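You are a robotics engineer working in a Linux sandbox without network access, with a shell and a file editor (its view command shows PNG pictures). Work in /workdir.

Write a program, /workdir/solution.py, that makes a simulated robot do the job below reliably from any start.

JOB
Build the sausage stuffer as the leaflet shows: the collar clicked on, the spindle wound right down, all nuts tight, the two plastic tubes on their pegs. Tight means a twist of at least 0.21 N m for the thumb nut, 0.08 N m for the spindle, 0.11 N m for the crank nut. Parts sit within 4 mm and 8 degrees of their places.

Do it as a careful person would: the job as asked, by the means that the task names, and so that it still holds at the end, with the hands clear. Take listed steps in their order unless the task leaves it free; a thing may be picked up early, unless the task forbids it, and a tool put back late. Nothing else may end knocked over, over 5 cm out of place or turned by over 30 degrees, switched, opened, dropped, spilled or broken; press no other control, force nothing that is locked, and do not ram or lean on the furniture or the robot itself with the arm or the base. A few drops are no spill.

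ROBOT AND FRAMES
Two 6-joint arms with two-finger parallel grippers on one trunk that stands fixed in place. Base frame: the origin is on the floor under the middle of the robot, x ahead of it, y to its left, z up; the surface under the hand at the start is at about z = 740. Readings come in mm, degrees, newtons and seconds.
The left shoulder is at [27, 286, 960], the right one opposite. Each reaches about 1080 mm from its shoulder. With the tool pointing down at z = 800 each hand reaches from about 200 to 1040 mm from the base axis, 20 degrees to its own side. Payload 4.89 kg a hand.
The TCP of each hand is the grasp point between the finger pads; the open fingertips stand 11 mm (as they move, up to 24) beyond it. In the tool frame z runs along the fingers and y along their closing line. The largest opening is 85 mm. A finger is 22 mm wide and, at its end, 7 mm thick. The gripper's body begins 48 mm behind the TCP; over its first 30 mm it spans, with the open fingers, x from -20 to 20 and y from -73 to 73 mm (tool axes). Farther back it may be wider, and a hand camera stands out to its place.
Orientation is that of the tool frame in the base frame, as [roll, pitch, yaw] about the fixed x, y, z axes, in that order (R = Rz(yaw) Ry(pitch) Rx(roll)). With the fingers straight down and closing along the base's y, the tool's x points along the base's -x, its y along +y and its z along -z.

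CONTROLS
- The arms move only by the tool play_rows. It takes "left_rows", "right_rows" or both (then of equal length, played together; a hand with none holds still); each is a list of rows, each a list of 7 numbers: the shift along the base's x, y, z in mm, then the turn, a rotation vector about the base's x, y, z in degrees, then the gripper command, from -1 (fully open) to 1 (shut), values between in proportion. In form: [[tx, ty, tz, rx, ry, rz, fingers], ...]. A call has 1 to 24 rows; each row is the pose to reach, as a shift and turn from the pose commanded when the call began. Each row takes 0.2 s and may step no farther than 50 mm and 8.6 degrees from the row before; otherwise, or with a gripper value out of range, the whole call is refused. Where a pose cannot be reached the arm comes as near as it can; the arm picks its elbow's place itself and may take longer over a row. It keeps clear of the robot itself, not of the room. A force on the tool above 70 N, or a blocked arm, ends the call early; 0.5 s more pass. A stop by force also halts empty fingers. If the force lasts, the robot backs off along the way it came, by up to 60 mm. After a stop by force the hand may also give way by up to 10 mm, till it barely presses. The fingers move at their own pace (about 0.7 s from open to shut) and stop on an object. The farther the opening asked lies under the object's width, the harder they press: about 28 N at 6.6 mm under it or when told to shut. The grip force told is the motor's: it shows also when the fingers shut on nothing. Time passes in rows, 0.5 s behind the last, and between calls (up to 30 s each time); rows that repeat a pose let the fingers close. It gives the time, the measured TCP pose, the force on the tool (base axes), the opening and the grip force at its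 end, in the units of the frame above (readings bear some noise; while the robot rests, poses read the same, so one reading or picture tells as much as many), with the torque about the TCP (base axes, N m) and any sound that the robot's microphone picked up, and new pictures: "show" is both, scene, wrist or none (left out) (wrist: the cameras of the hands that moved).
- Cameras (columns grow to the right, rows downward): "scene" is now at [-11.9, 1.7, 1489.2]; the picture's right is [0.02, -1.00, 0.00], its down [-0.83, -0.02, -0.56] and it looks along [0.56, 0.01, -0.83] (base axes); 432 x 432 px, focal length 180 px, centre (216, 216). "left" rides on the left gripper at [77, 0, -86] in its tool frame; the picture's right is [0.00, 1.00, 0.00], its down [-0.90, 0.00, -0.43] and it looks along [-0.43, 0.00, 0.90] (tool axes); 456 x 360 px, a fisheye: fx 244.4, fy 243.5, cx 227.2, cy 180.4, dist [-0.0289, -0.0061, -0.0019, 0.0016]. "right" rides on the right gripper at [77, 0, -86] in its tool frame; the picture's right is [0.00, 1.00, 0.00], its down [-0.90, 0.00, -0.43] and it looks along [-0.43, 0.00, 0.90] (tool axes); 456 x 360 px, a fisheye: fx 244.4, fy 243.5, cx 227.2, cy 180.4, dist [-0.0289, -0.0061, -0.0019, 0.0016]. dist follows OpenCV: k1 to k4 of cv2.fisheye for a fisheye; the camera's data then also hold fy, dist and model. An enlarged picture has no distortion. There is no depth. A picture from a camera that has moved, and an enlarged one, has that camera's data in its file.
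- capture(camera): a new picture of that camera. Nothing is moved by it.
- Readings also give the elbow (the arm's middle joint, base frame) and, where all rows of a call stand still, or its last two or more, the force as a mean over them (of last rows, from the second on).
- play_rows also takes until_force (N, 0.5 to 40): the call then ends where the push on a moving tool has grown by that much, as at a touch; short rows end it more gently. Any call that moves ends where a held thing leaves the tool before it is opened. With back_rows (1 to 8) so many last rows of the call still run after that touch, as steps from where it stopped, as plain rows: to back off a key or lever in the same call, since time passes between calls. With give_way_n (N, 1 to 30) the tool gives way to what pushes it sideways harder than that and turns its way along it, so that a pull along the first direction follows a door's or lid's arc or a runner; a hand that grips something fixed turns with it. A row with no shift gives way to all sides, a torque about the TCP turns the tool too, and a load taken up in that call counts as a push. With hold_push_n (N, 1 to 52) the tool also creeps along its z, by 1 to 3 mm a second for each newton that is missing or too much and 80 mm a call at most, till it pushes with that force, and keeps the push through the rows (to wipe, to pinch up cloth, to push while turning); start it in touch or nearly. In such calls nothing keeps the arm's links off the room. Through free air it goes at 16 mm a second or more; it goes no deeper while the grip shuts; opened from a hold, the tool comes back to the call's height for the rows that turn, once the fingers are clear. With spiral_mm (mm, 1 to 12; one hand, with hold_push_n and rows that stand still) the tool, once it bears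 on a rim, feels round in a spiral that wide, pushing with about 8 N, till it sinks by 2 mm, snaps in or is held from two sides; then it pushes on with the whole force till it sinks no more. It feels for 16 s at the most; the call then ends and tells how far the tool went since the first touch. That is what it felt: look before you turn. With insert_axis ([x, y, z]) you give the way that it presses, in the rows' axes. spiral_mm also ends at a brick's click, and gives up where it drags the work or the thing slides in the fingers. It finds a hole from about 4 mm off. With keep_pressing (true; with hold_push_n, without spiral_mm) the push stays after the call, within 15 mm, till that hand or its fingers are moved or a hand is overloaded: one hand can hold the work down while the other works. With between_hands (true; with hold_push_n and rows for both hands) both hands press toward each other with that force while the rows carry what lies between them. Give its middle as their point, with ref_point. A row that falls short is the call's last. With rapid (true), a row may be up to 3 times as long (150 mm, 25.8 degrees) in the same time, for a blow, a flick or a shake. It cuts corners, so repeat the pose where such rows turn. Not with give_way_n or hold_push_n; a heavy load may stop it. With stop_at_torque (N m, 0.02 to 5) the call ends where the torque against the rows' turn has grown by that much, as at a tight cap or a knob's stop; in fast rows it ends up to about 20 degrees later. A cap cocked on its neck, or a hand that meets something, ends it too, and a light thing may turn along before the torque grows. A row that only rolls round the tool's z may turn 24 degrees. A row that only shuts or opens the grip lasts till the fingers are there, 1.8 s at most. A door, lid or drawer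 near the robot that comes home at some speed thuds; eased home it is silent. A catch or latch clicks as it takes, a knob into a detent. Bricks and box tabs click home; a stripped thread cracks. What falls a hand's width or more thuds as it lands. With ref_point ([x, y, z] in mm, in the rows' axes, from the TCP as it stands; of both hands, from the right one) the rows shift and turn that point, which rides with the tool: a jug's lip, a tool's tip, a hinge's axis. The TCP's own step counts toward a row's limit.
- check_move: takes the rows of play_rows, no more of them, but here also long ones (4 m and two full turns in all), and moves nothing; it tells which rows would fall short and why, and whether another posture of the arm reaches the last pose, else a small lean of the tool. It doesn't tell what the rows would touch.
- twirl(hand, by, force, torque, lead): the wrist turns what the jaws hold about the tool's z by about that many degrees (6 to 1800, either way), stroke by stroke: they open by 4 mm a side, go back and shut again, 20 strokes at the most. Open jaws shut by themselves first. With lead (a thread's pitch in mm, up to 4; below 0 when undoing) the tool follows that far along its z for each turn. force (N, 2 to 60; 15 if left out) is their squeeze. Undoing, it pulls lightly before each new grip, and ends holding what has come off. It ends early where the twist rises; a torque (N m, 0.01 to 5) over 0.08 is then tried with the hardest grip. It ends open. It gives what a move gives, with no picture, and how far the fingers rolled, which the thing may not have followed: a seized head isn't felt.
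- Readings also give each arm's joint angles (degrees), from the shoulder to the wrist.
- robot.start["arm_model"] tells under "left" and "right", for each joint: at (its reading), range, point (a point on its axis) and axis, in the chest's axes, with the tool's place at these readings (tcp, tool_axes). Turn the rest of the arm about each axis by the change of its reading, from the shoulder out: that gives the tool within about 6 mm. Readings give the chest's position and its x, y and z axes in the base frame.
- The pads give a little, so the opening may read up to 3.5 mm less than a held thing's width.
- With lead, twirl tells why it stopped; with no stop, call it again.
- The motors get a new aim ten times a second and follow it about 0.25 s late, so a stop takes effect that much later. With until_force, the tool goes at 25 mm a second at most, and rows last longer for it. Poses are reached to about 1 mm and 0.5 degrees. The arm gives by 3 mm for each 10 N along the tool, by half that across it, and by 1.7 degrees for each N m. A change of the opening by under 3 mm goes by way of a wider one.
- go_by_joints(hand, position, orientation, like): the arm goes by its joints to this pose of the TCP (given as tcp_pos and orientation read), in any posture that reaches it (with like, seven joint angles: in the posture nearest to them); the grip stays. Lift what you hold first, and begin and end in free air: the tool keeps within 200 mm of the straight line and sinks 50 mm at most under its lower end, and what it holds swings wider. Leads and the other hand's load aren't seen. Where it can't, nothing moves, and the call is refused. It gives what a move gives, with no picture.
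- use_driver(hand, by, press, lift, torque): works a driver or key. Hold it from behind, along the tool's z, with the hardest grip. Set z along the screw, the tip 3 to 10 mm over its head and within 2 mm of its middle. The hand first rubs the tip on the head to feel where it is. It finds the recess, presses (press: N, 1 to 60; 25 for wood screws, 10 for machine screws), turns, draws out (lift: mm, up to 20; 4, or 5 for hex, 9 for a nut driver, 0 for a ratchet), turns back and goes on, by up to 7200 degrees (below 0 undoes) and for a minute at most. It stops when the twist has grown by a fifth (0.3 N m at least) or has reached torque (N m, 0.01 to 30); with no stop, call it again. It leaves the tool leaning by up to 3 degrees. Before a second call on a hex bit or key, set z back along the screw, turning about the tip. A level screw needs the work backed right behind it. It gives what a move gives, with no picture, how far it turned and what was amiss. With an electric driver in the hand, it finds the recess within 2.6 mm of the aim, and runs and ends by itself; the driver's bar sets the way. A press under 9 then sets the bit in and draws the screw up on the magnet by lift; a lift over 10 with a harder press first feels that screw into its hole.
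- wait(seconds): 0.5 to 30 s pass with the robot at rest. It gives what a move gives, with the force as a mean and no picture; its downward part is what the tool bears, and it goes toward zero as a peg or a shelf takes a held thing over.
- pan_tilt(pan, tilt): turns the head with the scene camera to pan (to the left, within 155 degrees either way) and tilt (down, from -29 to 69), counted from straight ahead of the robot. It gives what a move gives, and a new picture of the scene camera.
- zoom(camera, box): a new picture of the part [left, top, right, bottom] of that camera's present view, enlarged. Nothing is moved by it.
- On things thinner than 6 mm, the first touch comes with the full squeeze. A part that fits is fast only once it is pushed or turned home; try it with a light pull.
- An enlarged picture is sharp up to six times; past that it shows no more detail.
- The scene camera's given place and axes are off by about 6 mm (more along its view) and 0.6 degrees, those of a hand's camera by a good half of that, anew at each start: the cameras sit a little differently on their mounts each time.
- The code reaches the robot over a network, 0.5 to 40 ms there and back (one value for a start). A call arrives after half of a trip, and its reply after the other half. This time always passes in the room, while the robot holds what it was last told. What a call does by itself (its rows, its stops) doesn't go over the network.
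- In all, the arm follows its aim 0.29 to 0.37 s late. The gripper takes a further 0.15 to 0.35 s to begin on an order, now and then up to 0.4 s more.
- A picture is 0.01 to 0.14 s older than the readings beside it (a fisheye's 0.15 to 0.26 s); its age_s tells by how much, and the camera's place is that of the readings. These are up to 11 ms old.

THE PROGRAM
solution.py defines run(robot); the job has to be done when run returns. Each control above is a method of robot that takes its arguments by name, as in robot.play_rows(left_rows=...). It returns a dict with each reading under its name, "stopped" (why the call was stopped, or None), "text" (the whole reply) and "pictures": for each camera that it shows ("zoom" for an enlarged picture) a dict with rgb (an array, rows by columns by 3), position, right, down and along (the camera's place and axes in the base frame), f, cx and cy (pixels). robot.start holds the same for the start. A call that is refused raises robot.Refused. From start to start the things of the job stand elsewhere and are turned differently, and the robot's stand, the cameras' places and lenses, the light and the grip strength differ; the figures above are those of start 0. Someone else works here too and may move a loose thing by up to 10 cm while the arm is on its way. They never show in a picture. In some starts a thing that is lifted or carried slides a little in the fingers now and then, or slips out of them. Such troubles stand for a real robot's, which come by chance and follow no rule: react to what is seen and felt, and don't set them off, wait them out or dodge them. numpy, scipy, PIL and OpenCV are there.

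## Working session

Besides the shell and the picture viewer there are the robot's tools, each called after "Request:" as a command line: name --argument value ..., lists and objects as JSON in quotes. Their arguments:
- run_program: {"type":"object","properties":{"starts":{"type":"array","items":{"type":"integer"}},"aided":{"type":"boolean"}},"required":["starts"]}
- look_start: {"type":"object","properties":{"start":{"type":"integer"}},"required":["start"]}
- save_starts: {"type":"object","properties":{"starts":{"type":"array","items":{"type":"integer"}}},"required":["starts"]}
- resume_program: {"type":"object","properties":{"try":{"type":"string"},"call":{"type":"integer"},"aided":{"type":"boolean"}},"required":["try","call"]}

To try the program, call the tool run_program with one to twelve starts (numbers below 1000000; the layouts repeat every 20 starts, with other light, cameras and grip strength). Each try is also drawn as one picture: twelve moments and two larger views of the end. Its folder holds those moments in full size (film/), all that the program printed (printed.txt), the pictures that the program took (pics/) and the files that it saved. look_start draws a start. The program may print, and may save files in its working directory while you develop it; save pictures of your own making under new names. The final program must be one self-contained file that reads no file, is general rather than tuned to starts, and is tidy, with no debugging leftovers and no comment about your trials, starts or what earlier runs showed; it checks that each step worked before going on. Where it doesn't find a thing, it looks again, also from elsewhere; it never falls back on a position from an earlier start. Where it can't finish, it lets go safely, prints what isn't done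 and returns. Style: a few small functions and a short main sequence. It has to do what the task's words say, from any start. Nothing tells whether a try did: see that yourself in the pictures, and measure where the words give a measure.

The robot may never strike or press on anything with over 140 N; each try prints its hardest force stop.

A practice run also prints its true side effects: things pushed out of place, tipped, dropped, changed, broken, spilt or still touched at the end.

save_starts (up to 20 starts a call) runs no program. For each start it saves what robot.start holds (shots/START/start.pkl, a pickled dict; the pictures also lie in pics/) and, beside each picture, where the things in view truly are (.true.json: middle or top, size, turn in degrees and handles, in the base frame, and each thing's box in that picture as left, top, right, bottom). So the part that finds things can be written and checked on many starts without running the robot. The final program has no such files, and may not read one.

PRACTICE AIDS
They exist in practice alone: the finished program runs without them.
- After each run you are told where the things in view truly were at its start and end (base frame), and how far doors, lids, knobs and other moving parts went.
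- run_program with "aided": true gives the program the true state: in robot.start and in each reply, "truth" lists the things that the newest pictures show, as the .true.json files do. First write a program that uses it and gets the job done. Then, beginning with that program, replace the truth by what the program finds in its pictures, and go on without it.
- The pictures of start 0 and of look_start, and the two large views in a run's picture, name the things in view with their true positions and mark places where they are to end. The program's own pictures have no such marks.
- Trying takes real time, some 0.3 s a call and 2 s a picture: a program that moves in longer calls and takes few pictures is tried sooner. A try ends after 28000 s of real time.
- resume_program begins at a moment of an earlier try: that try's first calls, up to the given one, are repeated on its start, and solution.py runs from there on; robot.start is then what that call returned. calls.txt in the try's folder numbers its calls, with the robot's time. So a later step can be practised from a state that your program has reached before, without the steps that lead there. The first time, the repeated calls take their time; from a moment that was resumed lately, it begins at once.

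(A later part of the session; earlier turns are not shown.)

```bash
cd /workdir && cat src/i_work.py
```

```text
# ---------------------------------------------------------------- taking and putting

ATTEMPTS = 20
HELD = np.array([2, 0.5, 0.8, 0.7, 3, 2])
IN_BARREL = (PISTON, SEAL, PLATE, COLLAR)


class Crowded(Trouble):
    """Other things leave no room for the fingers."""


def entered(part, pose, places):
    """The place, if any, on whose way in the part already is."""
    for place in sorted(places, key=lambda place: angle(place.pose[:3, 0], pose[:3, 0])):
        aside, tilt = place.misfit(pose)
        if place.final and aside < 6 and tilt < 15 and -5 < place.height(pose) < place.entry - 2:
            return place
    return None


def near_seat(bench, part, pose):
    """Guesses at the pose of a part that was last seen at or above its place; none if it was seen elsewhere."""
    seat = min(seats(bench, part), key=lambda place: angle(place.pose[:3, 0], pose[:3, 0]))
    if seat.misfit(pose)[0] < 30 and -5 < seat.height(pose) < (np.inf if part.pose is None else seat.entry):
        return [seat.above(height) for height in np.unique([0, 4, 8, seat.drop])]
    return []


def in_view(thing, view, others, least=60):
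    return len(visible_contour(thing.model, thing.pose, view, others)[0]) > least


def examine(bench, part, guesses, needed):
    """Looks from near by at where the part is thought to be. Returns the views, and whether they show it."""
    part.pose, middle = guesses[0], apply(guesses[0], part.model.middle)
    sunk = part.model in IN_BARREL and near_seat(bench, part, part.pose)
    hand = bench.use(bench.side_of(middle, part.side))
    hand.asked = max(hand.asked, 40)
    views = bench.look_around(hand, middle, part.model.radius + 18, *((18, (-60, 60)) if sunk else (32,)))
    if sum(in_view(part, view, bench.shapes(part)) for view in views) < 2:
        views += bench.look_around(hand, middle, part.model.radius + 18, 20, (-110, 110))
    return views, bool(views) and bench.measure(hand, part, views, guesses, needed)


def locate(bench, part):
    """Measures the part, and searches for it if it is not where it was. Returns the views that show it."""
    known = [] if part.pose is None else [part.pose]
    part.last_seen = [*known, part.last_seen][0]
    likely = near_seat(bench, part, part.last_seen) + known
    inside = near_seat(bench, part, seats(bench, part)[0].pose)
    doubted, part.doubted = part.doubted, False
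    for guesses in filter(None, itertools.chain([likely], bench.search(part, part.last_seen), [inside])):
        same_spot = norm((guesses[0] - part.last_seen)[:3, 3]) < 25
        views, seen = examine(bench, part, guesses, CLEAR if doubted and same_spot else SEEN)
        bench.unsure = [] if seen else [*bench.unsure, (part.model, guesses[0])]
        if seen:
            return views
    part.pose = None
    raise Trouble("it is nowhere to be seen")


def approach(bench, part, places):
    """Brings a hand to just short of the best grip on the part. Returns the hand, the grip and the tool's goal."""
    usual, whole, part.pose = bench.side_of(part.pose[:3, 3], part.side), bench.terrain(), squared(part)
    for kind, side in itertools.product((Terrain, Underpass), (usual, -usual)):
        hand = bench.use(side)
        for (tool, grip), _ in approaches(hand, bench.terrain(part, kind=kind), part, places):
            skin = apply(tool, gripper(round(grip.opening)).skin)
            back = next((back for back in range(35, 200, 10) if whole.room(skin - back * tool[:3, 2], 5) > 8), None)
            hand.asked = grip.opening
            if back and (route := hand.route(tool @ shift(z=-back), whole, tool, shift(z=40) @ tool)):
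                grip.cost += 2
                hand.follow(route)
                part.pose = tool @ inv(grip.pose)
                return hand, grip, back
    raise Crowded("there is no room to grip it")


def take(bench, part, views, places):
    """Grips the part so that it can be brought to one of the places. Returns the hand that holds it."""
    if stem := part.model is COLLAR and entered(part, part.pose, places):
        part.pose = stem.above(stem.height(part.pose))      # the piston's stem keeps it straight
    hand, grip, back = approach(bench, part, places)
    view = hand.view(apply(part.pose, part.model.middle), part.model.radius + 15)
    others, part.doubted = bench.shapes(part), True
    if in_view(part, view, others) and fit(part.model, part.pose, [view], others, HELD / 10, (1,))[1] < SEEN:
        raise Trouble("it has been moved")
    if not stem:
        part.pose, _ = fit(part.model, part.pose, [*views, view], others, reaches=(1.5, 0.8, 0.4))
    goal = part.pose @ grip.pose
    before = goal @ shift(z=-back)
    way = [*between(hand.pose, before), *between(before, goal, 5), *between(goal, goal @ shift(z=grip.grope), 1)]
    if not hand.play(way, until_force=TOUCH) and norm(step_to(hand.pose, goal)[:3]) > 3.5:
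        raise Trouble("the fingers met something on the way to it")
    hand.fingers(grip.holding)
    if abs(hand.opening - grip.width) > min(4.5, 0.6 * grip.width):
        raise Trouble("the fingers missed it")
    offset = step_to(hand.pose, goal)[:3] @ hand.pose[:3, :3]
    part.in_hand, part.pose = shift(offset[0], 0, offset[2]) @ inv(grip.pose), None
    part.tries, part.doubted, grip.cost = 0, False, grip.cost - 2
    hand.load, hand.grip, hand.held, hand.snapped = part, grip, hand.opening, False
    return hand


def held_pose(hand):
    return hand.pose @ hand.load.in_hand


def check_load(bench, hand):
    """Measures how the part sits in the fingers, where it may have slid down or swung."""
    def fitted(slide, lean):
        pivot = shift(z=fingertip(hand.opening) - 5)
        guess = hand.pose @ shift(*slide * down) @ pivot @ turn("y", lean) @ inv(pivot) @ part.in_hand
        pose, support = fit(part.model, guess, [view], bench.shapes(), HELD, (2, 1, 0.6, 0.3), hand.pose[:3, :3])
        return support - 0.04 * bool(slide) - 0.04 * bool(lean) - abs(lean) / 500, pose

    part, down = hand.load, -hand.pose[2, :3] * (1, 0, 1)
    view = hand.view(apply(held_pose(hand), part.model.middle), part.model.radius + 20)
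    view.screens.pop()
    fits = [fitted(slide, 0) for slide in range(0, 30, 4)]
    if max(support for support, _ in fits) < 0.52:
        fits += [fitted(slide, lean) for slide in range(0, 30, 5) for lean in range(-56, 57, 8) if lean]
    support, pose = max(fits, key=lambda found: found[0])
    if support > SEEN:
        swing, part.in_hand = norm(step_to(held_pose(hand), pose)[3:]), inv(hand.pose) @ pose
        if swing > 7:
            part.tries += bool(part.pitch)
            raise Trouble("it has swung in the fingers")


def check_host(bench, hand):
    """Measures where the thing stands that is to guide the part in the hand."""
    host = hand.load.host
    view = hand.view(apply(host.pose, host.model.middle), host.model.radius + 10)
    if not in_view(host, view, bench.shapes(host), 30):
        return
    pose, support = fit(host.model, host.pose, [view], bench.shapes(host), ON_TABLE * (1, 1, 1, 1, 1, 0.01))
    if support < 0.6 * SEEN or norm((pose - host.pose)[:3, 3]) > 4:
        bench.follow_base(hand)
        raise Trouble("the base has been moved")
    if host.model is PISTON:
        host.pose = pose


def draw_out(bench, hand):
    """Slides a part that lies under the steel tube out from under it, by the shortest way."""
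    frame = bench.base.pose @ bench.part(STEEL_TUBE).seat
    up, aside, along = apply(inv(frame) @ held_pose(hand), hand.load.model.skin).T
    below, in_line = (up < -8) & (along > 25) & (along < 92), np.abs(aside) < 16
    if bench.part(STEEL_TUBE).placed and (below & in_line).any():
        way = min([(0, 92 - along[below & in_line].min()), (16 - aside[below].min(), 0), (-16 - aside[below].max(), 0)],
                  key=norm)
        hand.slide(frame[:3, 1:3] @ way + 2 * UP, 3, until_force=TOUCH)


def back_out(bench, hand):
    """Draws the hand back, the way it came, until neither it nor its load is under the bridge."""
    roof = Terrain([(part.model, part.pose) for part in bench.parts if part.model is BRIDGE and part.placed],
                   bench.table)
    ways = (way for way in range(0, 200, 10) if roof.room(hand.skin(hand.pose @ shift(z=-way)), 8) > -20)
    if way := next(ways, 0):
        hand.slide(-way * hand.pose[:3, 2], 5, until_force=TOUCH)


def hover(bench, hand, places):
    """Lifts the part and brings it to just short of the best of the places, which it returns."""
    part, terrain = hand.load, bench.terrain()
    if terrain.room(hand.skin(hand.pose), 5) < 15:
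        draw_out(bench, hand)
        back_out(bench, hand)
        hand.follow(between(hand.pose, shift(z=30) @ hand.pose, 10))
    for (tool, place), _ in destinations(hand, terrain, hand.grip, part.in_hand, with_slack(part, places)):
        if route := hand.route(shift(z=26) @ place.above(place.entry + 12) @ inv(part.in_hand), terrain, tool):
            break
    else:
        raise Trouble("there is no room to put it down")
    hand.follow(route)
    if place.final:
        check_host(bench, hand)
        place.pose = min((seat.pose for seat in seats(bench, part)), key=lambda pose: norm(step_to(pose, place.pose)))
    check_load(bench, hand)
    hand.settle(place.above(place.entry + 5) @ inv(part.in_hand), part.in_hand[:3, 3], place.out)
    return place


def feed(hand, place):
    """Feeds the part in, slowly at both ends of the way, and feels for the way where it bears on a rim."""
    def left(mark):
        return place.height(held_pose(hand)) - mark

    end = place.drop if place.final and place.drop else -2.5
    for mark, pace in ((place.entry - 4, 1.5), (place.drop + 5, 5), (end, 1.5)):
        for near_enough in (3.5, 5.5, 7.5, None):
            if near_enough is None or place.misfit(held_pose(hand))[0] > 7:
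                hand.slide(-left(place.entry + 10) * place.out, 10)
                raise Trouble("it does not go in")
            if left(max(mark, end)) < 1 or hand.slide(-left(max(mark, end)) * place.out, pace, until_force=TOUCH):
                break
            if left(place.drop) < near_enough - bool(hand.load.pitch) or not place.final:
                return
            hand.press(-place.out, 9, 2, spiral_mm=4)


def let_go(hand, place):
    part = hand.load
    part.pose, hand.load = place.pose, None
    if not place.final:
        part.lain += (apply(part.pose, part.model.middle)[:2],)
    hand.fingers(hand.grip.parting)


def withdraw(hand, way=35):
    hand.slide(-way * hand.pose[:3, 2], 12)


def click(hand):
    """Pushes the collar home. Tells whether it has snapped on or, unheard, lifts the piston at a light pull."""
    hand.slide(-12 * UP, 1.2, until_force=TOUCH)
    if hand.snapped:
        return True
    hand.slide(7 * UP, 3)
    hand.fingers(hand.asked)
    weight = -hand.force[2]
    hand.slide(-12 * UP, 1.2, until_force=2 * TOUCH)
    return hand.snapped or weight > 1.3


def screw(hand, place):
    """Starts the thread and winds the part down until it is tight."""
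    part = hand.load
    hand.roll(-165, hold_push_n=3)
    hand.roll(160, hold_push_n=3, stop_at_torque=0.05)
    height = place.height(held_pose(hand))
    if height > place.drop + 1.5 and hand.slide(10 * UP, 2, until_force=TOUCH):
        raise Trouble("its thread does not take")
    let_go(hand, place)
    for _ in range(8):
        upright = turn("z", heading(hand.pose[:, 0]) + 180) @ DOWN
        hand.settle(shift(*apply(place.above(height), hand.grip.pose[:3, 3])) @ upright)
        rolled, tight = hand.twirl(by=360 if part.pitch > 4 else 900, force=15, lead=min(part.pitch, 4),
                                   torque=part.torque)
        height = max(height - part.pitch * rolled / 360, 0)
        if tight or not rolled:
            return tight
    return False


def put(bench, hand, places):
    """Brings the part in the hand to one of the places and makes it fast there."""
    part = hand.load
    part.tries += 1
    place = entered(part, held_pose(hand), places) or hover(bench, hand, places)
    feed(hand, place)
    if place.final and not place.drop:
        hand.press(-place.out, 10)
    if place.final and part.pitch:
        part.fast = screw(hand, place)
    else:
        part.fast = place.final and (part.model is not COLLAR or click(hand))
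        let_go(hand, place)
    withdraw(hand)


def is_seated(bench, part):
    seat = seats(bench, part)[0]
    aside, tilt = seat.misfit(part.pose)
    return aside < 4 and tilt < 8 + part.sag and -3 < seat.height(part.pose) < 4 + part.sag / 4


def bed_down(bench, seal):
    """Waggles the piston under a seal that is in the barrel until it lies flat. Tells whether it does."""
    piston = bench.part(PISTON)
    guesses = near_seat(bench, seal, seal.last_seen if seal.pose is None else seal.pose)
    for lift in (15, 45, 45, 0) if guesses else ():
        views, seen = examine(bench, seal, guesses, CLEAR)
        if seen and is_seated(bench, seal):
            return True
        if lift:
            hand = take(bench, piston, views, seats(bench, piston))
            hand.follow([shift(3 * np.cos(a), 3 * np.sin(a), 4 + lift * np.sin(a / 12)) @ hand.pose
                         for a in np.linspace(0, 12 * np.pi, 48)] + [shift(z=4) @ hand.pose])
            put(bench, hand, seats(bench, piston))
    return False


def recover(bench):
    """Frees the empty hands after a step has gone wrong."""
    bench.troubles += 1
    for hand in bench.hands.values():
        if not hand.load:
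            with contextlib.suppress(Trouble):
                hand.fingers(min(hand.opening + 7, 85))
                if bench.terrain().room(hand.skin(hand.pose), 8) < 20:
                    withdraw(hand)


def set_aside(bench, part):
    views, places = locate(bench, part), sidings(bench, part)
    put(bench, take(bench, part, views, places), places)


def make_room(bench, part):
    """Sets aside the nearest loose neighbour that can be gripped."""
    for other in neighbours(bench, part):
        with contextlib.suppress(Crowded):
            return set_aside(bench, other)
    raise Trouble("there is no room to grip it")


def advance(bench, part):
    """Takes the part one move nearer to its place, unless it is seen to sit there already."""
    if not bench.holder():
        wanted = part
        for lost in (other for other in bench.parts if other.pose is None and other is not part):
            locate(bench, lost)
        if part.tries > 2 and part.host is not bench.base:
            examine(bench, part.host, [part.host.pose], SEEN)
        try:
            for wanted in in_the_way(bench, part):
                set_aside(bench, wanted)
            wanted, part.placed = part, part.model is SEAL and bed_down(bench, part)
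            if not part.placed:
                views = locate(bench, part)
                part.placed = is_seated(bench, part) and part.fast
            if part.placed:
                return
            if part.model is FORK and part.tries:       # it may have knocked the steel tube off the spout
                install(bench, bench.part(STEEL_TUBE))
                views = locate(bench, part)
            take(bench, part, views, seats(bench, part) + sidings(bench, part))
        except Crowded:
            make_room(bench, wanted)
            return
    load = bench.holder().load
    its_turn = load.placed or (load is part and part.tries < 2)
    put(bench, bench.holder(), (seats(bench, load) if its_turn else []) + sidings(bench, load))


def install(bench, part):
    """Takes a part to its place, by way of a better spot if need be. Tells whether it sits there."""
    part.placed = False
    for _ in range(ATTEMPTS):
        try:
            advance(bench, part)
        except (Trouble, bench.robot.Refused) as trouble:
            print(f"Trouble with the {part.name}: {trouble}.")
            recover(bench)
        if part.placed:
            return True
    return False


def prepare(bench):
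    for hand in bench.hands.values():
        bench.park(hand)
    bench.overlook()
    for side in SIDES:
        bench.calibrate(bench.use(side))
        bench.survey(bench.use(side))
    bench.fence(bench.boards[-1].pose, 575, 430)
    bench.unsure = []


def finish(bench):
    """Puts down what is still held and takes the hands clear."""
    for _ in range(3):
        try:
            if hand := bench.holder():
                put(bench, hand, sidings(bench, hand.load))
            for hand in bench.hands.values():
                bench.park(hand)
            return
        except (Trouble, bench.robot.Refused):
            recover(bench)


def run(robot):
    bench = Bench(robot)
    try:
        prepare(bench)
        if all(install(bench, part) for part in bench.parts):
            install(bench, bench.part(FORK))    # nothing holds the fork down, so it is looked at again
    except Exception as error:
        print(f"Had to stop: {error!r}.")
    finish(bench)
    if missing := [part.name for part in bench.parts if not part.placed]:
        print("Not done:", ", ".join(missing))
```

```bash
cd /workdir && cat src/b_parts.py src/f_things.py
```

```text
# ---------------------------------------------------------------- the things of the job

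DECK = 16.0
ROD_Y = 74.0
SIDES = (1, -1)
SPOUTWARD = turn("y", -90)


def tube(colour, radius):
    return Model(Solid(colour, [(11.3, 0), (17.8, 0), (17.8, 2.8), (13.8, 2.8), (13.8, 22.8), (radius, 32.8),
                                (radius, 84.7), (radius - 1.5, 84.7), (radius - 1.5, 32.8), (11.3, 22)]))


def guide(side):
    return [(x, side * y) for x, y in ((-63.9, 22.2), (-63.9, 33.7), (-51.4, 33.7), (-51.4, 22.2), (-54.8, 22.2),
                                       (-54.8, 30.6), (-60.5, 30.6), (-60.5, 22.2))]


def board(rails, *holders):
    return Model(Solid("wood", oblong(320, 278.5, rounding=8), span=(0, 8), spacing=4), *holders,
                 *(block("wood", length, 7, x, y + apart * side, 8, 16, spacing=3)
                   for length, x, y, apart in rails for side in SIDES))


BASE = Model(
    Solid("red", oblong(183, 195.1, rounding=14), span=(0.5, DECK), spacing=4),
    Solid("red", circle(51.05, first=-166.4, last=166.4) + circle(46, first=164.9, last=-164.9), span=(DECK, 32.2)),
    *(Solid("red", guide(side), span=(DECK, 36)) for side in SIDES),
    *(rod("red", (10.5, DECK), (10.5, 31.3), at=shift(-68, 73 * side)) for side in SIDES),
    *(rod("steel", (3.9, DECK), (3.9, 169.8), (3, 171.2), at=shift(0, ROD_Y * side)) for side in SIDES))
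BARREL = Model(Solid("steel", [(0, 0), (45, 0), (45, 84.7), (43, 84.7), (43, 2.5), (0, 2.5)], spacing=3),
               sleeve("steel", 8.9, 10.2, 44, 71.2, at=shift(z=17.7) @ SPOUTWARD))
STEEL_TUBE, WHITE_TUBE, BLACK_TUBE = tube("steel", 10), tube("white", 7.4), tube("black", 5.05)
FORK = Model(Solid("black", [(-29.4, 0), (-14.9, 0), (-14.9, 34.2), (14.9, 34.2), (14.9, 0), (29.4, 0), (29.4, 57.6),
                             (-29.4, 57.6)], span=(-1.85, 1.85), at=turn("xyz", 90, 0, 90)))
PISTON = Model(rod("white", (40.9, 0), (40.9, 7.4), (33, 7.4), (33, 15), (7.85, 15), (7.85, 90.5), (6.9, 91.6)))
SEAL = Model(sleeve("blue", 33.7, 41.2, 0, 7.8))
PLATE = Model(Solid("steel", [(9, 0), (38.6, 0), (38.6, 2.7), (13.85, 2.7), (13.85, 17.8), (9, 17.8)]))
COLLAR = Model(sleeve("black", 8.55, 13.3, 0, 13.6, spacing=1.5))
SPACER = Model(sleeve("steel", 4.75, 7.9, 0, 124.7))
BRIDGE = Model(Solid("red", oblong(29.8, 175.8), circle(9), *(circle(4.6, 0, ROD_Y * side) for side in SIDES),
                     span=(0, 11.7)),
               sleeve("brass", 7.9, 13.4, 1, 18.8))
WASHER = Model(sleeve("steel", 5.1, 10.5, 0, 2.9, spacing=1.2))
THUMB_NUT = Model(Solid("brass", [(4.75, 0), (7.6, 0), (7.6, 4.7), (14.7, 4.7), (14.7, 14.6), (4.75, 14.6)],
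                        spacing=1.5))
SPINDLE = Model(rod("steel", (6.1, 0), (6.8, 3), (6.8, 62.1), (15, 62.1), (15, 74.3), (14.05, 75)),
                rod("steel", (2.8, 86.6), (2.8, 95.9), (2, 96.9), spacing=1.2))
SQUARE = Model(Solid("steel", oblong(9.6, 9.6), span=(75, 86.6), spacing=1))
CRANK = Model(Solid("red", circle(6.3, -7.5, 7, 86, 180) + circle(6.3, -7.5, -7, 180, 274)
                    + circle(7, 62.5, -2.3, -86, 0) + circle(7, 62.5, 2.3, 0, 86),
                    oblong(11.6, 11.6), span=(0, 11.5), spacing=1.5),
              rod("black", (6.3, 11.5), (8.4, 23.2), (9.2, 41.6), (8.4, 43.7), (7, 45.2), at=shift(60.2)))
CRANK_NUT = Model(rod("black", (13, 0), (12.9, 13.6), (11.3, 15.8), spacing=1.5))
LEFT_BOARD = board([(92, -93.2, 73.8, 29.7), (73, 9.4, 73.8, 25.2)], block("wood", 7, 16, -118, -106, 8, 15),
                   *(block("wood", 9, 4, -49, -106 + 13.5 * side, 8, 12) for side in SIDES),
                   *(block("wood", 6, 12, 21 + 5.5 * side, y, 8, 20) for y in (-64, -108) for side in SIDES))
RIGHT_BOARD = board([(30, -19.8, 76.7, 27.5), (41, 50.8, 34.2, 44.9), (34, -23.5, -65.1, 25)],
                    *(rod("wood", (9.5, 8), (9.5, 24), at=shift(125.1, y)) for y in (-35.4, -105.2)),
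                    *(rod("wood", (3.5, 8), (3.5, 24), at=shift(125.3, 76.7 + 27.5 * side)) for side in SIDES),
                    sleeve("wood", 7.6, 13, 8, 32.8, at=shift(45.5, -105.5)))
LEAFLET = Model(Solid("white", oblong(424, 304, 0, 152), span=(-2, 0), at=turn("xyz", 60, 0, -90), spacing=6))


# ---------------------------------------------------------------- the parts, their grips and their places

ROUND = range(0, 360, 15)
UPRIGHT = np.eye(4)
BOTH = (0, 180)


@dataclasses.dataclass(eq=False)
class Grip:
    """The tool's pose on a part, the opening that it comes with and the part's width there."""
    pose: np.ndarray
    opening: float
    width: float
    cost: float
    firm: bool      # whether it will do for putting the part in
    grope: float    # how much farther a shallow grip goes, unless the fingertips meet the ground

    @property
    def holding(self):
        return max(self.width - 9, 0)

    @property
    def parting(self):
        return min(self.width + 7, 85)


def grips(width, point, depths, leans=(0,), spins=(0,), flips=(0,), cost=0.0, firm=True, about=UPRIGHT, aside=0.0):
    """Grips whose fingertips reach so deep beyond a point of the part, leaned about the line on which they close."""
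    axes = [about @ turn("z", spin) @ shift(*point) @ turn("y", lean) @ turn("z", flip) @ DOWN
            for lean in leans for spin in spins for flip in flips]
    return [Grip(pose @ shift(aside, 0, depth - fingertip(width)), min(width + gap, 85), width,
                 cost + more + 1.5 * rank, firm, np.clip(5 - depth, 0, 4))
            for rank, depth in enumerate(depths) for pose in axes for gap, more in ((14, 0), (7, 1.5))]


def leaned(width, point, most=105, cost=6.0, firm=False, **options):
    """Second-best grips, down to one with a corner of the pads, for a part that has fallen or is hard to get at."""
    holds = ((0, 5), (7, 4), (-7, 4), (9, 2), (-9, 2), (10.5, -0.5), (-10.5, -0.5))
    return [grip for aside, depth in holds for grip in
            grips(width, point, [depth], range(-most, most + 1, 15), cost=cost + 5 - depth, firm=firm, aside=aside,
                  **options)]


def tipped(*degrees, axis="y"):
    return [turn(axis, degree) for degree in degrees]


def spun(rest, angles=ROUND):
    return [turn("z", a) @ rest for a in angles]


def either_way_up(height):
    return [UPRIGHT, shift(z=2 * height) @ DOWN]


@dataclasses.dataclass(eq=False)
class Thing:
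    name: str
    model: Model
    pose: np.ndarray = None


@dataclasses.dataclass(eq=False)
class Part(Thing):
    side: int = 1                   # the board on which to look first, and the hand that puts it in
    home: np.ndarray = None         # its holder on that board
    rests: list = (UPRIGHT,)        # the ways in which it may lie, the best first
    topples: list = ()              # ways in which it can be let go to fall upright
    turns: tuple = ROUND            # turns about its z that leave it the same
    guises: list = ()               # changes of its pose that only a detail tells apart
    detail: Model = None
    grips: list = ()
    host: Thing = None              # the thing that guides it
    seat: np.ndarray = None         # its place, from the host's axis and the table; it goes in along its -z
    entry: float = 0.0              # how far from its place it first meets the others
    drop: float = 0.0               # how far above its place the fingers let it go, or its thread begins
    pitch: float = 0.0
    torque: float = 0.0
    sag: float = 0.0                # how much more it may tilt until its nut presses it flat
    in_hand: np.ndarray = None
    last_seen: np.ndarray = None
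    lain: tuple = ()                # the spots where it has been put down for a while
    tries: int = 0                  # how often it has been offered to its place since it was gripped
    doubted: bool = False           # whether the fingers have just failed to find it where it was seen
    fast: bool = False              # whether it has clicked or become tight
    placed: bool = False


def leaflet_parts(base):
    """The parts in the order of the leaflet."""
    def plastic_tube(name, model, width, side):
        return Part(name, model, side=-1, rests=tipped(0, -98), host=base, seat=shift(-68, 73 * side, DECK),
                    entry=15.5, grips=grips(width, (0, 0, 84.7), [26]) + leaned(width, (0, 0, 54), firm=True))

    barrel = Part("barrel", BARREL, rests=tipped(0, 90), turns=(0,), host=base, seat=shift(z=DECK), entry=16.5,
                  guises=spun(UPRIGHT, range(0, 360, 4)), detail=Model(BARREL.solids[1]),
                  grips=grips(3.5, (0, 44, 84.7), [28], spins=ROUND, flips=BOTH)
                  + grips(4.5, (0, 44, 84.7), [12], (-45, -25, 25, 45), ROUND, BOTH, cost=8, firm=False))
    fork = Part("fork", FORK, home=shift(21, -85.7, 8), rests=tipped(90, 0), turns=BOTH, host=base,
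                seat=shift(-57.65, 0, DECK), entry=20, detail=FORK,
                guises=[shift(z=28.8) @ turn("x", a) @ shift(z=-28.8) for a in range(0, 360, 90)],
                grips=grips(58.8, (0, 0, 57.6), [12]) + leaned(58.8, (0, 0, 44), 135, firm=True)
                + [grip for a, width in ((90, 57.6), (180, 58.8), (270, 57.6)) for grip in
                   leaned(width, (0, 0, 22), 90, cost=9, about=shift(z=28.8) @ turn("x", a))])
    piston = Part("piston", PISTON, home=shift(112.7, 74.4, 8), rests=tipped(0, -111), host=barrel,
                  seat=shift(z=20), entry=81, grips=grips(15.7, (0, 0, 91.6), [26]) + leaned(15.7, (0, 0, 58)))
    bridge = Part("bridge", BRIDGE, side=-1, rests=tipped(0, 90, 180), turns=BOTH, host=base, seat=shift(z=141.2),
                  topples=tipped(40, -40) + tipped(60, -60, axis="x"), entry=30,
                  guises=either_way_up(5.85), detail=Model(BRIDGE.solids[1]),
                  grips=[grip for y in range(-60, 61, 20) for grip in
                         grips(29.8, (y, 0, 11.7), (9.5, 7, 5), spins=[90], cost=abs(y) / 15)]
                  + grips(26.8, (0, 0, 18.8), [6], spins=range(0, 180, 30), cost=6)
                  + leaned(29.8, (65, 0, 5.85), 180, spins=(90, 270), cost=9)
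                  + grips(11.7, (0, 0, 0), [4], flips=BOTH, cost=9, firm=False, about=shift(0, 30, 5.85) @ ACROSS))
    spindle = Part("spindle", SPINDLE, side=-1, rests=tipped(0, -83), host=bridge, seat=shift(z=113.6),
                   entry=46.6, drop=46.6, pitch=12, torque=0.2, guises=spun(UPRIGHT, range(0, 90, 2)), detail=SQUARE,
                   grips=grips(29.3, (0, 0, 75), [12]) + leaned(29.3, (0, 0, 68), 135))
    return [
        barrel,
        Part("steel tube", STEEL_TUBE, home=shift(-47.5, -106, 26) @ SPOUTWARD, rests=tipped(-95, 0),
             host=barrel, seat=shift(-49.5, 0, 34.4) @ SPOUTWARD, entry=22,
             grips=grips(20, (0, 0, 50), [6.5], [90], flips=BOTH) + leaned(20, (0, 0, 55), 120, flips=BOTH)),
        fork,
        piston,
        Part("seal", SEAL, host=barrel, seat=shift(z=27.4), entry=73.5, drop=72,
             grips=grips(8.5, (0, 37.4, 7.8), [5], flips=BOTH) + leaned(8.5, (0, 37.4, 4), 30, flips=BOTH)),
        Part("seal plate", PLATE, rests=tipped(0, 180), topples=tipped(45, 60, 70), host=piston, seat=shift(z=37),
             entry=74.5, drop=18.5, guises=either_way_up(1.35), detail=Model(rod("steel", (13.85, 2.7), (13.85, 17.8))),
             grips=grips(27.7, (0, 0, 17.8), [9]) + leaned(27.7, (0, 0, 14), 30)
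             + leaned(77.2, (0, 0, 1.35), 180, cost=9)),
        Part("collar", COLLAR, rests=tipped(0, -90), topples=tipped(30), host=piston, seat=shift(z=55), entry=56.5,
             drop=5, grips=grips(26.6, (0, 0, 13.6), (8, 6, 4)) + leaned(26.6, (0, 0, 6.8))),
        *(Part("spacer", SPACER, side=-1, home=shift(125.3, 76.7 + 27.5 * side, 8), rests=tipped(-90, 0),
               host=base, seat=shift(0, ROD_Y * side, DECK), entry=155.3,
               grips=grips(15.8, (0, 0, 124.7), [28]) + leaned(15.8, (0, 0, 85), firm=True)
               + leaned(15.8, (0, 0, 62), cost=8, firm=True)) for side in SIDES),
        bridge,
        *(Part("washer", WASHER, side=-1, home=shift(-19.5, 76.7 + 27.5 * side, 16), host=base,
               seat=shift(0, ROD_Y * side, 153), entry=18.5, drop=3.5, sag=6,
               grips=grips(21, (0, 0, 2.9), [4.9]) + grips(21, (0, 0, 2.9), [1.4], cost=5)
               + leaned(21, (0, 0, 1.5), 60, cost=8)) for side in SIDES),
        *(Part("thumb nut", THUMB_NUT, side=-1, rests=tipped(0, -35, -90, 180), host=base,
               seat=shift(0, ROD_Y * side, 155.9), entry=15.5, drop=7, pitch=1, torque=0.32,
               guises=either_way_up(9.65), detail=Model(rod("brass", (7.6, 0), (7.6, 4.7), spacing=1)),
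               grips=grips(29.4, (0, 0, 14.6), (9, 7)) + leaned(29.4, (0, 0, 9.6), 180)) for side in SIDES),
        spindle,
        Part("crank", CRANK, side=-1, rests=tipped(0, 90, -90, axis="x") + tipped(-154), turns=(0,), host=spindle,
             topples=tipped(-40) + tipped(30, -30, axis="x"), seat=shift(z=188.6) @ turn("z", -90), entry=11.6, sag=6,
             grips=grips(26.6, (0, 0, 11.5), (9, 7), flips=BOTH) + grips(24, (25, 0, 11.5), (9, 7), flips=BOTH, cost=2)
             + leaned(24, (25, 0, 6), 180, flips=BOTH)
             + grips(17.8, (0, 0, 34), [12], spins=range(0, 360, 30), cost=6, firm=False, about=shift(60.2))
             + leaned(17.8, (0, 0, 34), spins=(90, 270), cost=9, about=shift(60.2))),
        Part("crank nut", CRANK_NUT, side=-1, rests=tipped(0, -90, 180), topples=tipped(30), host=spindle,
             seat=shift(z=200.1), entry=11.2, drop=7, pitch=1, torque=0.17,
             guises=either_way_up(7.9), detail=Model(rod("black", (3.9, 0), (3.9, 10), spacing=1)),
             grips=grips(25.9, (0, 0, 15.8), (12, 9)) + leaned(25.9, (0, 0, 8), 180)),
        plastic_tube("white tube", WHITE_TUBE, 14.8, 1),
        plastic_tube("black tube", BLACK_TUBE, 10.1, -1)]


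SEARCH_ORDER = (PISTON, STEEL_TUBE, FORK, SPACER, WASHER, BARREL, SEAL, PLATE, COLLAR, BRIDGE, CRANK, BLACK_TUBE,
                THUMB_NUT, CRANK_NUT, WHITE_TUBE, SPINDLE)
```

```bash
cd /workdir && cat src/g_bench.py src/h_choosing.py
```

```text
# ---------------------------------------------------------------- what stands where

TABLE = 740.0
FLAT = np.array([3, 3, 0, 0, 0, 10])
ON_TABLE = np.array([30, 30, 0.01, 0.01, 0.01, 30])
CLUTTER = Model(block("white", 700, 1300, 0, 0, 135, 140, spacing=12))
BODY = Model(BARREL.solids[0])
SEEN, CLEAR = 0.3, 0.47


def overturned(rest):
    return rest[2, 2] < -0.6


def best_place(model, attitudes, middle, reach, levels, clues, grain, slack):
    candidates = scan(model, attitudes, middle[:2] - reach, middle[:2] + reach, levels, clues, grain)
    return max((climb(model, pose, clues, slack) for pose in candidates), key=lambda found: found[0])


def whiteness(views):
    return np.percentile(np.vstack([view.rgb[::4, ::4].reshape(-1, 3) for view in views]), 80, axis=0)


class Bench:
    """The hands and all that is known of the table."""

    def __init__(self, robot):
        self.robot, self.table = robot, TABLE
        self.hands = {1: Hand(robot, "left"), -1: Hand(robot, "right")}
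        self.base, self.leaflet = Thing("base", BASE), Thing("leaflet", LEAFLET)
        self.boards = {1: Thing("left board", LEFT_BOARD), -1: Thing("right board", RIGHT_BOARD)}
        self.unsure = [(CLUTTER, shift(600, 0, TABLE))]     # shapes to keep clear of, where things may be
        self.parts = leaflet_parts(self.base)
        self.troubles = 0                                   # after each, things are looked at from other sides

    def shapes(self, *without):
        things = [self.base, self.leaflet, *self.boards.values(), *self.parts]
        return [(thing.model, thing.pose) for thing in things if thing.pose is not None and thing not in without]

    def part(self, model):
        return next(part for part in self.parts if part.model is model)

    def terrain(self, *without, kind=Terrain):
        return kind(self.shapes(*without) + self.unsure, self.table)

    def fence(self, pose, ahead, right):
        """Keeps the arms off the walls that stand so far ahead and to the right of a thing."""
        for hand in self.hands.values():
            hand.arm.walls = pose[:2, 3] * (1, -1) + (ahead, right)

    def park(self, hand):
        goal = shift(400, 520 * hand.side, self.table + 350) @ DOWN
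        if norm(step_to(hand.pose, goal)) > 10:
            hand.travel(goal, self.terrain())

    def use(self, side):
        self.park(self.hands[-side])
        return self.hands[side]

    def side_of(self, point, usual):
        """The side of the hand that works at a point: near the base, the usual one."""
        return 1 if point[1] - self.base.pose[1, 3] + 110 * usual > 0 else -1

    def holder(self):
        return next((hand for hand in self.hands.values() if hand.load), None)

    def look(self, hand, point, radius, distance, bearing, tilt):
        """A view of the point from about this distance, bearing and tilt; None if the arm cannot get there."""
        terrain, natural = self.terrain(), heading(point - hand.arm.shoulder)
        offset = (bearing - natural + 180) % 360 - 180
        for share, farther, lean in itertools.product((1, 0.75, 0.5, 0.25, 0), (0, 50, -50, 100), (0, 10, -10, 20)):
            pose = hand.vantage(point, distance + farther, natural + share * offset, tilt + lean)
            if terrain.room(hand.skin(pose), 20) > 12 and hand.arm.inverse(pose) is not None:
                if route := hand.route(pose, terrain):
                    hand.follow(route)
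                    return hand.view(point, radius)
        return None

    def looks(self, hand, point, radius, stands):
        return [view for stand in stands if (view := self.look(hand, point, radius, *stand))]

    def look_around(self, hand, point, radius, tilt, asides=(-45, 45)):
        """Views of what lies within the radius of the point, from as many of several sides as are within reach."""
        natural = heading(point - hand.arm.shoulder) + (0, 20, -20)[self.troubles % 3]
        return self.looks(hand, point, radius, [(185 + radius, natural + aside, tilt) for aside in
                                                sorted(asides, reverse=bool(hand.joints[6] < 0))])

    def clues(self, hand, views, *without):
        grounds = [(thing.model, thing.pose) for thing in (self.base, *self.boards.values()) if thing.pose is not None]
        shapes = self.shapes(self.base, *self.boards.values(), *without) + [(Model(*BASE.solids[1:]), self.base.pose)]
        return [Clues(view, hand.white, grounds, shapes) for view in views]

    def overlook(self):
        """Finds the base and the leaflet with the head camera."""
        def zoom(point, half):
            middle = View(self.robot.capture(camera="scene")["pictures"]["scene"]).project(point)
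            return View(self.robot.zoom(camera="scene", box=[*(middle - half), *(middle + half)])["pictures"]["zoom"])

        middle = np.array([600, -50, self.table])
        wide = zoom(middle, 125)
        clues = [Clues(wide, whiteness([wide]))]
        _, pose = best_place(BASE, spun(UPRIGHT, range(0, 360, 10)), middle, (280, 400), [self.table], clues, 8, FLAT)
        close = [Clues(zoom(apply(pose, BASE.middle), 50), whiteness([wide]))]
        _, self.base.pose = max((climb(BASE, pose @ turn("z", a), close, FLAT) for a in (0, 90, 180, 270)),
                                key=lambda found: found[0])
        self.fence(self.base.pose, 540, 685)
        clues[0].explain(self.shapes())
        behind = self.base.pose[:3, 3] + (300, 0, 0)
        _, self.leaflet.pose = best_place(LEAFLET, spun(UPRIGHT, range(-12, 13, 3)), behind, (150, 250), [self.table],
                                          clues, 6, FLAT)

    def calibrate(self, hand):
        """Measures the hand camera's error, the base and the leaflet in views from all round."""
        middle, rough = self.base.pose[:3, 3] + 40 * UP, self.base.pose
        stands = np.array([(400, 50, 25), (300, 0, 40), (380, -30, 10), (330, -70, 38), (400, -130, 20)])
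        views = self.looks(hand, middle, 135, stands * (1, hand.side, 1))
        hand.white = whiteness(views)
        clues = [Clues(view, hand.white) for view in views[::2]]
        _, pose = best_place(BASE, [shift(*-rough[:3, 3]) @ rough @ turn("z", a) for a in (0, 180)], middle, 30,
                             [self.table], clues, 3, FLAT)
        self.base.pose, hand.error = calibrate(BASE, pose, views)
        self.table = self.base.pose[2, 3]
        self.leaflet.pose, _ = fit(LEAFLET, shift(*(self.base.pose - rough)[:3, 3]) @ self.leaflet.pose, views,
                                   self.shapes(self.leaflet), ON_TABLE, (15, 8, 5, 3))

    def survey(self, hand):
        """Finds the board on this hand's side and the parts on and round it."""
        board, middle = self.boards[hand.side], self.base.pose[:3, 3] + (-10, 285 * hand.side, 10)
        views = self.looks(hand, middle, 310, [(520, bearing * hand.side, 28) for bearing in (-45, 30, 105)])
        _, pose = best_place(board.model, spun(UPRIGHT, range(-12, 13, 3)), middle, 120, [self.table],
                             [Clues(view, hand.white, (), self.shapes()) for view in views], 5, FLAT)
        board.pose, _ = fit(board.model, pose, views, self.shapes(), ON_TABLE, (5, 3, 1.5, 0.8))
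        clues = self.clues(hand, views)
        for part in sorted(self.parts, key=lambda part: SEARCH_ORDER.index(part.model)):
            if part.side == hand.side:
                if not self.at_home(part, views):
                    rests = [rest for rest in part.rests if not overturned(rest)]
                    self.find(part, rests, views, clues, board.pose[:3, 3] + (40, 0, 0), (280, 330))
                for clue in clues:
                    clue.explain([(part.model, part.pose)])

    def at_home(self, part, views):
        """Whether the part has a holder on its board and is seen in it."""
        if part.home is None:
            return False
        part.pose, support = fit(part.model, self.boards[part.side].pose @ part.home, views, self.shapes(part),
                                 FREE / 100, (2, 1.2, 0.8))
        return support > 0.25

    def find(self, part, rests, views, clues, middle, reach):
        """Looks for a part anywhere within reach of the middle, in one of the rests."""
        model, score = BODY if part.model is BARREL else part.model, -np.inf
        for rest in rests:
            if score < 1.9:
                same = abs(rest[2, 2]) > 0.999 and (model is BODY or part.turns is ROUND)
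                span = 180 if abs(rest[2, 2]) > 0.999 and 180 in part.turns else 360
                attitudes = spun(rest, [0] if same else np.arange(0, span, min(15, 550 / model.radius)))
                found = best_place(model, attitudes, middle, reach, self.table + np.array([0, 8, 16]), clues,
                                   3 if same else 5, np.array([3, 3, 3, 10, 10, 10]))
                score, pose = found if found[0] > score else (score, pose)
        part.pose, _ = fit(model, pose, views, self.shapes(part), reaches=(2, 1.2, 0.8))
        if model is BODY:
            part.pose = best_guise(part, part.pose, views, self.shapes(part))

    def search(self, part, last_seen):
        """Finds one likely place for a lost part after another: near where it was, then all over the table."""
        regions = [(last_seen, 130), (self.boards[part.side].pose, 300), (self.base.pose, 200),
                   (self.boards[-part.side].pose, 300)]
        tried = []
        for pose, reach in regions:
            part.pose, middle = None, np.r_[pose[:2, 3], self.table + 10]
            hand = self.use(self.side_of(middle, part.side))
            if views := self.look_around(hand, middle, reach + 20, 28, (-70, 0, 70)):
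                clues = self.clues(hand, views)
                for clue in clues:
                    clue.explain(tried)
                self.find(part, part.rests, views, clues, middle, reach)
                tried.append((part.model, part.pose))
                yield [part.pose]

    def measure(self, hand, part, views, guesses, needed):
        """Fits the part to close views, starting from some guesses at its pose. Tells whether it is there."""
        others, clues = self.shapes(part), self.clues(hand, views, part)
        fits = [fit(part.model, pose, views, others) for pose in guesses]
        if max(support for _, support in fits) < 0.5:
            fits.append(fit(part.model, climb(part.model, guesses[0], clues)[1], views, others))
        pose, _ = max(fits, key=lambda found: found[1])
        if part.model is BARREL and norm((pose - self.base.pose @ part.seat)[:3, 3]) < 4:
            pose = pose_of(pose[:3, 3], self.base.pose[:3, :3])     # down in the ring, its spout is in the gap
        elif part.detail:
            pose = best_guise(part, pose, views, others)
        fits = [fit(part.model, pose @ shift(z=z), views, others, reaches=(1.5, 0.8, 0.4)) for z in (0, -3, 3)]
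        pose, support = max(fits, key=lambda found: found[1])
        among_others = norm((pose - self.base.pose)[:2, 3]) < 110
        if (support > needed and coloured(part.model, pose, views, others, hand.white)
                and buried(part.model, pose, others) < 0.2
                and (among_others or rate(part.model, pose[None], clues)[0] > 0.2)):
            part.pose = pose
            return True
        return False

    def follow_base(self, hand):
        """Finds the base anew, with all that has been built on it."""
        before, built = self.base.pose, [part for part in self.parts if part.placed]
        views = self.look_around(hand, before[:3, 3], 260, 28, (-70, 0, 70))
        clues = [Clues(view, hand.white) for view in views]
        _, pose = best_place(BASE, spun(shift(*-before[:3, 3]) @ before, range(-60, 61, 6)), before[:3, 3], 130,
                             [self.table], clues, 5, FLAT)
        shapes = [(part.model, pose @ inv(before) @ part.pose) for part in built]
        self.base.pose, _ = fit(BASE, pose, views, shapes, ON_TABLE)
        for part in built:
            part.pose = self.base.pose @ inv(before) @ part.pose


# ---------------------------------------------------------------- choosing grips and places

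MARGINS = (1, 2, 3, 5, 8, 12)
SPINS = spun(UPRIGHT)


@dataclasses.dataclass(eq=False)
class Place:
    """A pose for a part, the way out of it, and the heights at which the part enters it and is let go."""
    pose: np.ndarray
    out: np.ndarray
    entry: float
    drop: float
    cost: float = 0.0
    final: bool = True
    drawback: callable = float      # works out a further cost

    def above(self, height):
        return shift(*height * self.out) @ self.pose

    def height(self, pose):
        return (pose - self.pose)[:3, 3] @ self.out

    def misfit(self, pose):
        """How far a pose lies beside the way in (mm) and is tilted (degrees)."""
        return norm(np.cross((pose - self.pose)[:3, 3], self.out)), angle(pose[:3, 2], self.pose[:3, 2])


def seats(bench, part):
    """The part's place on the thing that guides it, in all the turns that leave it the same."""
    host, front = part.host, heading(bench.base.pose[:, 0])
    period = {BASE: 360, BARREL: 360, SPINDLE: 90}.get(host.model, 1)
    front += (heading(host.pose[:, 0]) - front + period / 2) % period - period / 2
    axis = apply(host.pose, (0, 0, host.model.middle[2]))
    seat = shift(*axis[:2], bench.table) @ turn("z", front) @ part.seat
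    return [Place(seat @ turn("z", a), seat[:3, 2], part.entry, part.drop) for a in part.turns]


def free_spots(bench, part):
    """A few spots on the boards with room for the part, and how awkward each is."""
    points = np.vstack([apply(pose, model.skin) for model, pose in bench.shapes(part)])
    standing = KDTree(points[points[:, 2] > bench.table + 10, :2])
    radius, found = min(part.model.radius, 45), []
    grid = list(itertools.product(*(np.arange(radius - half, half - radius, 8) for half in (150, 130)), [8]))
    spots = np.vstack([apply(board.pose, grid) for board in bench.boards.values()])
    room = standing.query(spots[:, :2])[0] - 0.5 * radius
    costs = 3 * np.log(60 / room.clip(1, 60)) + (np.abs(spots[:, 0] - 560) - 100).clip(0) / 15
    costs += 3 * (part.side * (spots[:, 1] - bench.base.pose[1, 3]) < 0) + np.abs(spots[:, 1]) / 500
    costs += 4 * sum(norm(spots[:, :2] - spot, axis=1) < 60 for spot in part.lain)
    for k in np.argsort(costs):
        if room[k] > 3 and len(found) < 4 and all(norm(spots[k] - spot) > 70 for spot, _ in found):
            found.append((spots[k], costs[k]))
    return found


def drawback(bench, terrain, part, pose):
    """Whether there is room for the part to lie so, and how hard it then is to pick it up from its top end."""
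    if terrain.room(apply(pose, part.model.skin[::3]), 5) < -1:
        return np.inf
    if pose[2, 2] > 0.2:
        return 0
    hand, middle = bench.hands[bench.side_of(pose[:3, 3], part.side)], apply(pose, part.model.middle) + 10 * UP
    tools = [shift(*middle) @ turn("z", heading(pose[:, 2])) @ turn("y", 40) @ turn("z", flip) @ DOWN @ shift(z=-24)
             for flip in BOTH]
    return min(12, *(crowding(terrain, tool, 40, 25) + strain(hand, terrain, tool, 60 * UP) for tool in tools))


def sidings(bench, part):
    """Places where the part can be put down for a while, to be out of the way or to be gripped anew."""
    places, spots, terrain = [], free_spots(bench, part), bench.terrain(part)
    flips = spun(UPRIGHT, BOTH if part.turns is BOTH else [0])
    for rest in (rest for rest in [*part.rests, *part.topples] if not overturned(rest)):
        lying, cost = resting(part.model, rest), 10 + angle(rest[2, :3], part.rests[0][2, :3]) / 10
        for (spot, awkward), spin, flip in itertools.product(spots, SPINS, flips):
            pose = shift(*spot) @ spin @ lying @ flip
            places.append(Place(pose, UP, 5, 5, cost + awkward, False,
                                functools.cache(functools.partial(drawback, bench, terrain, part, pose))))
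    return places


def with_slack(part, places):
    """The places, and those that allow it also with the part let go higher up, in case it has slid in the fingers."""
    slacks = {True: (0, 3, 6) if part.drop and not part.pitch else (0,), False: (0, 5, 15)}
    return [dataclasses.replace(place, entry=max(place.entry, place.drop + slack), drop=place.drop + slack,
                                cost=place.cost + slack * (1 if place.final else 3))
            for place in places for slack in slacks[place.final]]


@functools.cache
def swept(wide, narrow):
    """Points on the gripper at a wide opening and on its fingertips at a narrow one, and the room that each needs."""
    tips = gripper(narrow).skin
    skin = np.vstack([tips[tips[:, 2] > fingertip(narrow) - 1], gripper(wide).skin[::2], HOUSING.skin])
    return skin, np.outer(np.clip(-skin[:, 2] / 10, 0, 8), UP)


def leaning(tool):
    tilt = math.degrees(math.acos(max(min(-tool[2, 2], 1), -1)))
    return (tilt / 40) ** 2 + 10 * tool[2, 1] ** 2 if tilt < 95 else np.inf


def grounding(terrain, tool, width):
    """A quick, rough test of whether the gripper would meet anything."""
    skin, needed = swept(round(width), round(width))
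    return 0 if terrain.room(apply(tool, skin[::13]) - needed[::13], 2) > -1 else np.inf


def crowding(terrain, tool, wide, narrow):
    """How close the gripper comes to anything beside it, at this pose and on the straight way to it: 0 at best."""
    skin, needed = swept(round(wide), round(narrow))
    points = apply(tool, skin) - needed
    if tool[2, 2] > -0.99:
        points = np.vstack([points, *(points[::3] - back * tool[:3, 2] for back in (8, 20, 40))])
    cramped = bisect.bisect(MARGINS, False, key=lambda margin: terrain.room(points, margin) < 0.4)
    return 3 * np.log(MARGINS[-1] / MARGINS[cramped - 1]) if cramped else np.inf


def strain(hand, terrain, tool, way):
    """How little the arm likes a pose, and to back away from it by the way: 0 at best."""
    postures = [hand.arm.inverse(end) for end in (tool, shift(*way) @ tool)]
    if any(joints is None for joints in postures) or terrain.room(hand.arm.skin(postures[0]), 12) < 5:
        return np.inf
    return (postures[0][6] / 90) ** 2 + 6 * sum(norm(step_to(tool, pose)) < 14 for pose in hand.refused)


def destinations(hand, terrain, grip, in_hand, places):
    """The places, best first, for a part that is held so."""
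    to_tool = inv(in_hand)
    return best_first([(place.above(place.drop) @ to_tool, place) for place in places if grip.firm or not place.final],
                      lambda tool, place: place.cost + leaning(tool),
                      lambda tool, place: grounding(terrain, tool, grip.parting),
                      lambda tool, place: place.drawback(),
                      lambda tool, place: crowding(terrain, tool, grip.parting, grip.width),
                      lambda tool, place: strain(hand, terrain, tool, (place.entry - place.drop + 20) * place.out))


def approaches(hand, terrain, part, places):
    """The ways, best first, in which the hand can grip the part and bring it to one of the places."""
    least = [min((place.cost for place in places if firm or not place.final), default=np.inf) for firm in (0, 1)]

    @functools.cache
    def onward(grip):
        return next(destinations(hand, terrain, grip, inv(grip.pose), places), (None, np.inf))[1] - least[grip.firm]

    twins = [part.pose @ turn("z", a) for a in part.turns]
    return best_first([(twin @ grip.pose, grip) for twin in twins for grip in part.grips],
                      lambda tool, grip: grip.cost + leaning(tool) + least[grip.firm],
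                      lambda tool, grip: grounding(terrain, tool, grip.opening),
                      lambda tool, grip: onward(grip),
                      lambda tool, grip: crowding(terrain, tool, grip.opening, grip.width),
                      lambda tool, grip: strain(hand, terrain, tool, 60 * UP))


def squared(part):
    """The pose of a round part, turned about its axis so that its x points as far up as it can."""
    if part.turns is not ROUND:
        return part.pose
    return part.pose @ turn("z", heading(part.pose[2, :2] + 0.02 * part.pose[0, :2]))


def loose_near(bench, part, poses, reach):
    """The other loose parts within reach of this one at some poses, the nearest first."""
    tree = KDTree(np.vstack([apply(pose, part.model.skin[::10]) for pose in poses]))
    gaps = {other: tree.query(apply(other.pose, other.model.skin[::10]))[0].min()
            for other in bench.parts if other is not part and not other.placed and other.pose is not None}
    return sorted((other for other in gaps if gaps[other] < reach), key=gaps.get)


def in_the_way(bench, part):
    seat = seats(bench, part)[0]
    return loose_near(bench, part, [seat.pose, seat.above(seat.entry + 18)], 12)


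def neighbours(bench, part):
    return loose_near(bench, part, [part.pose], 70)
```

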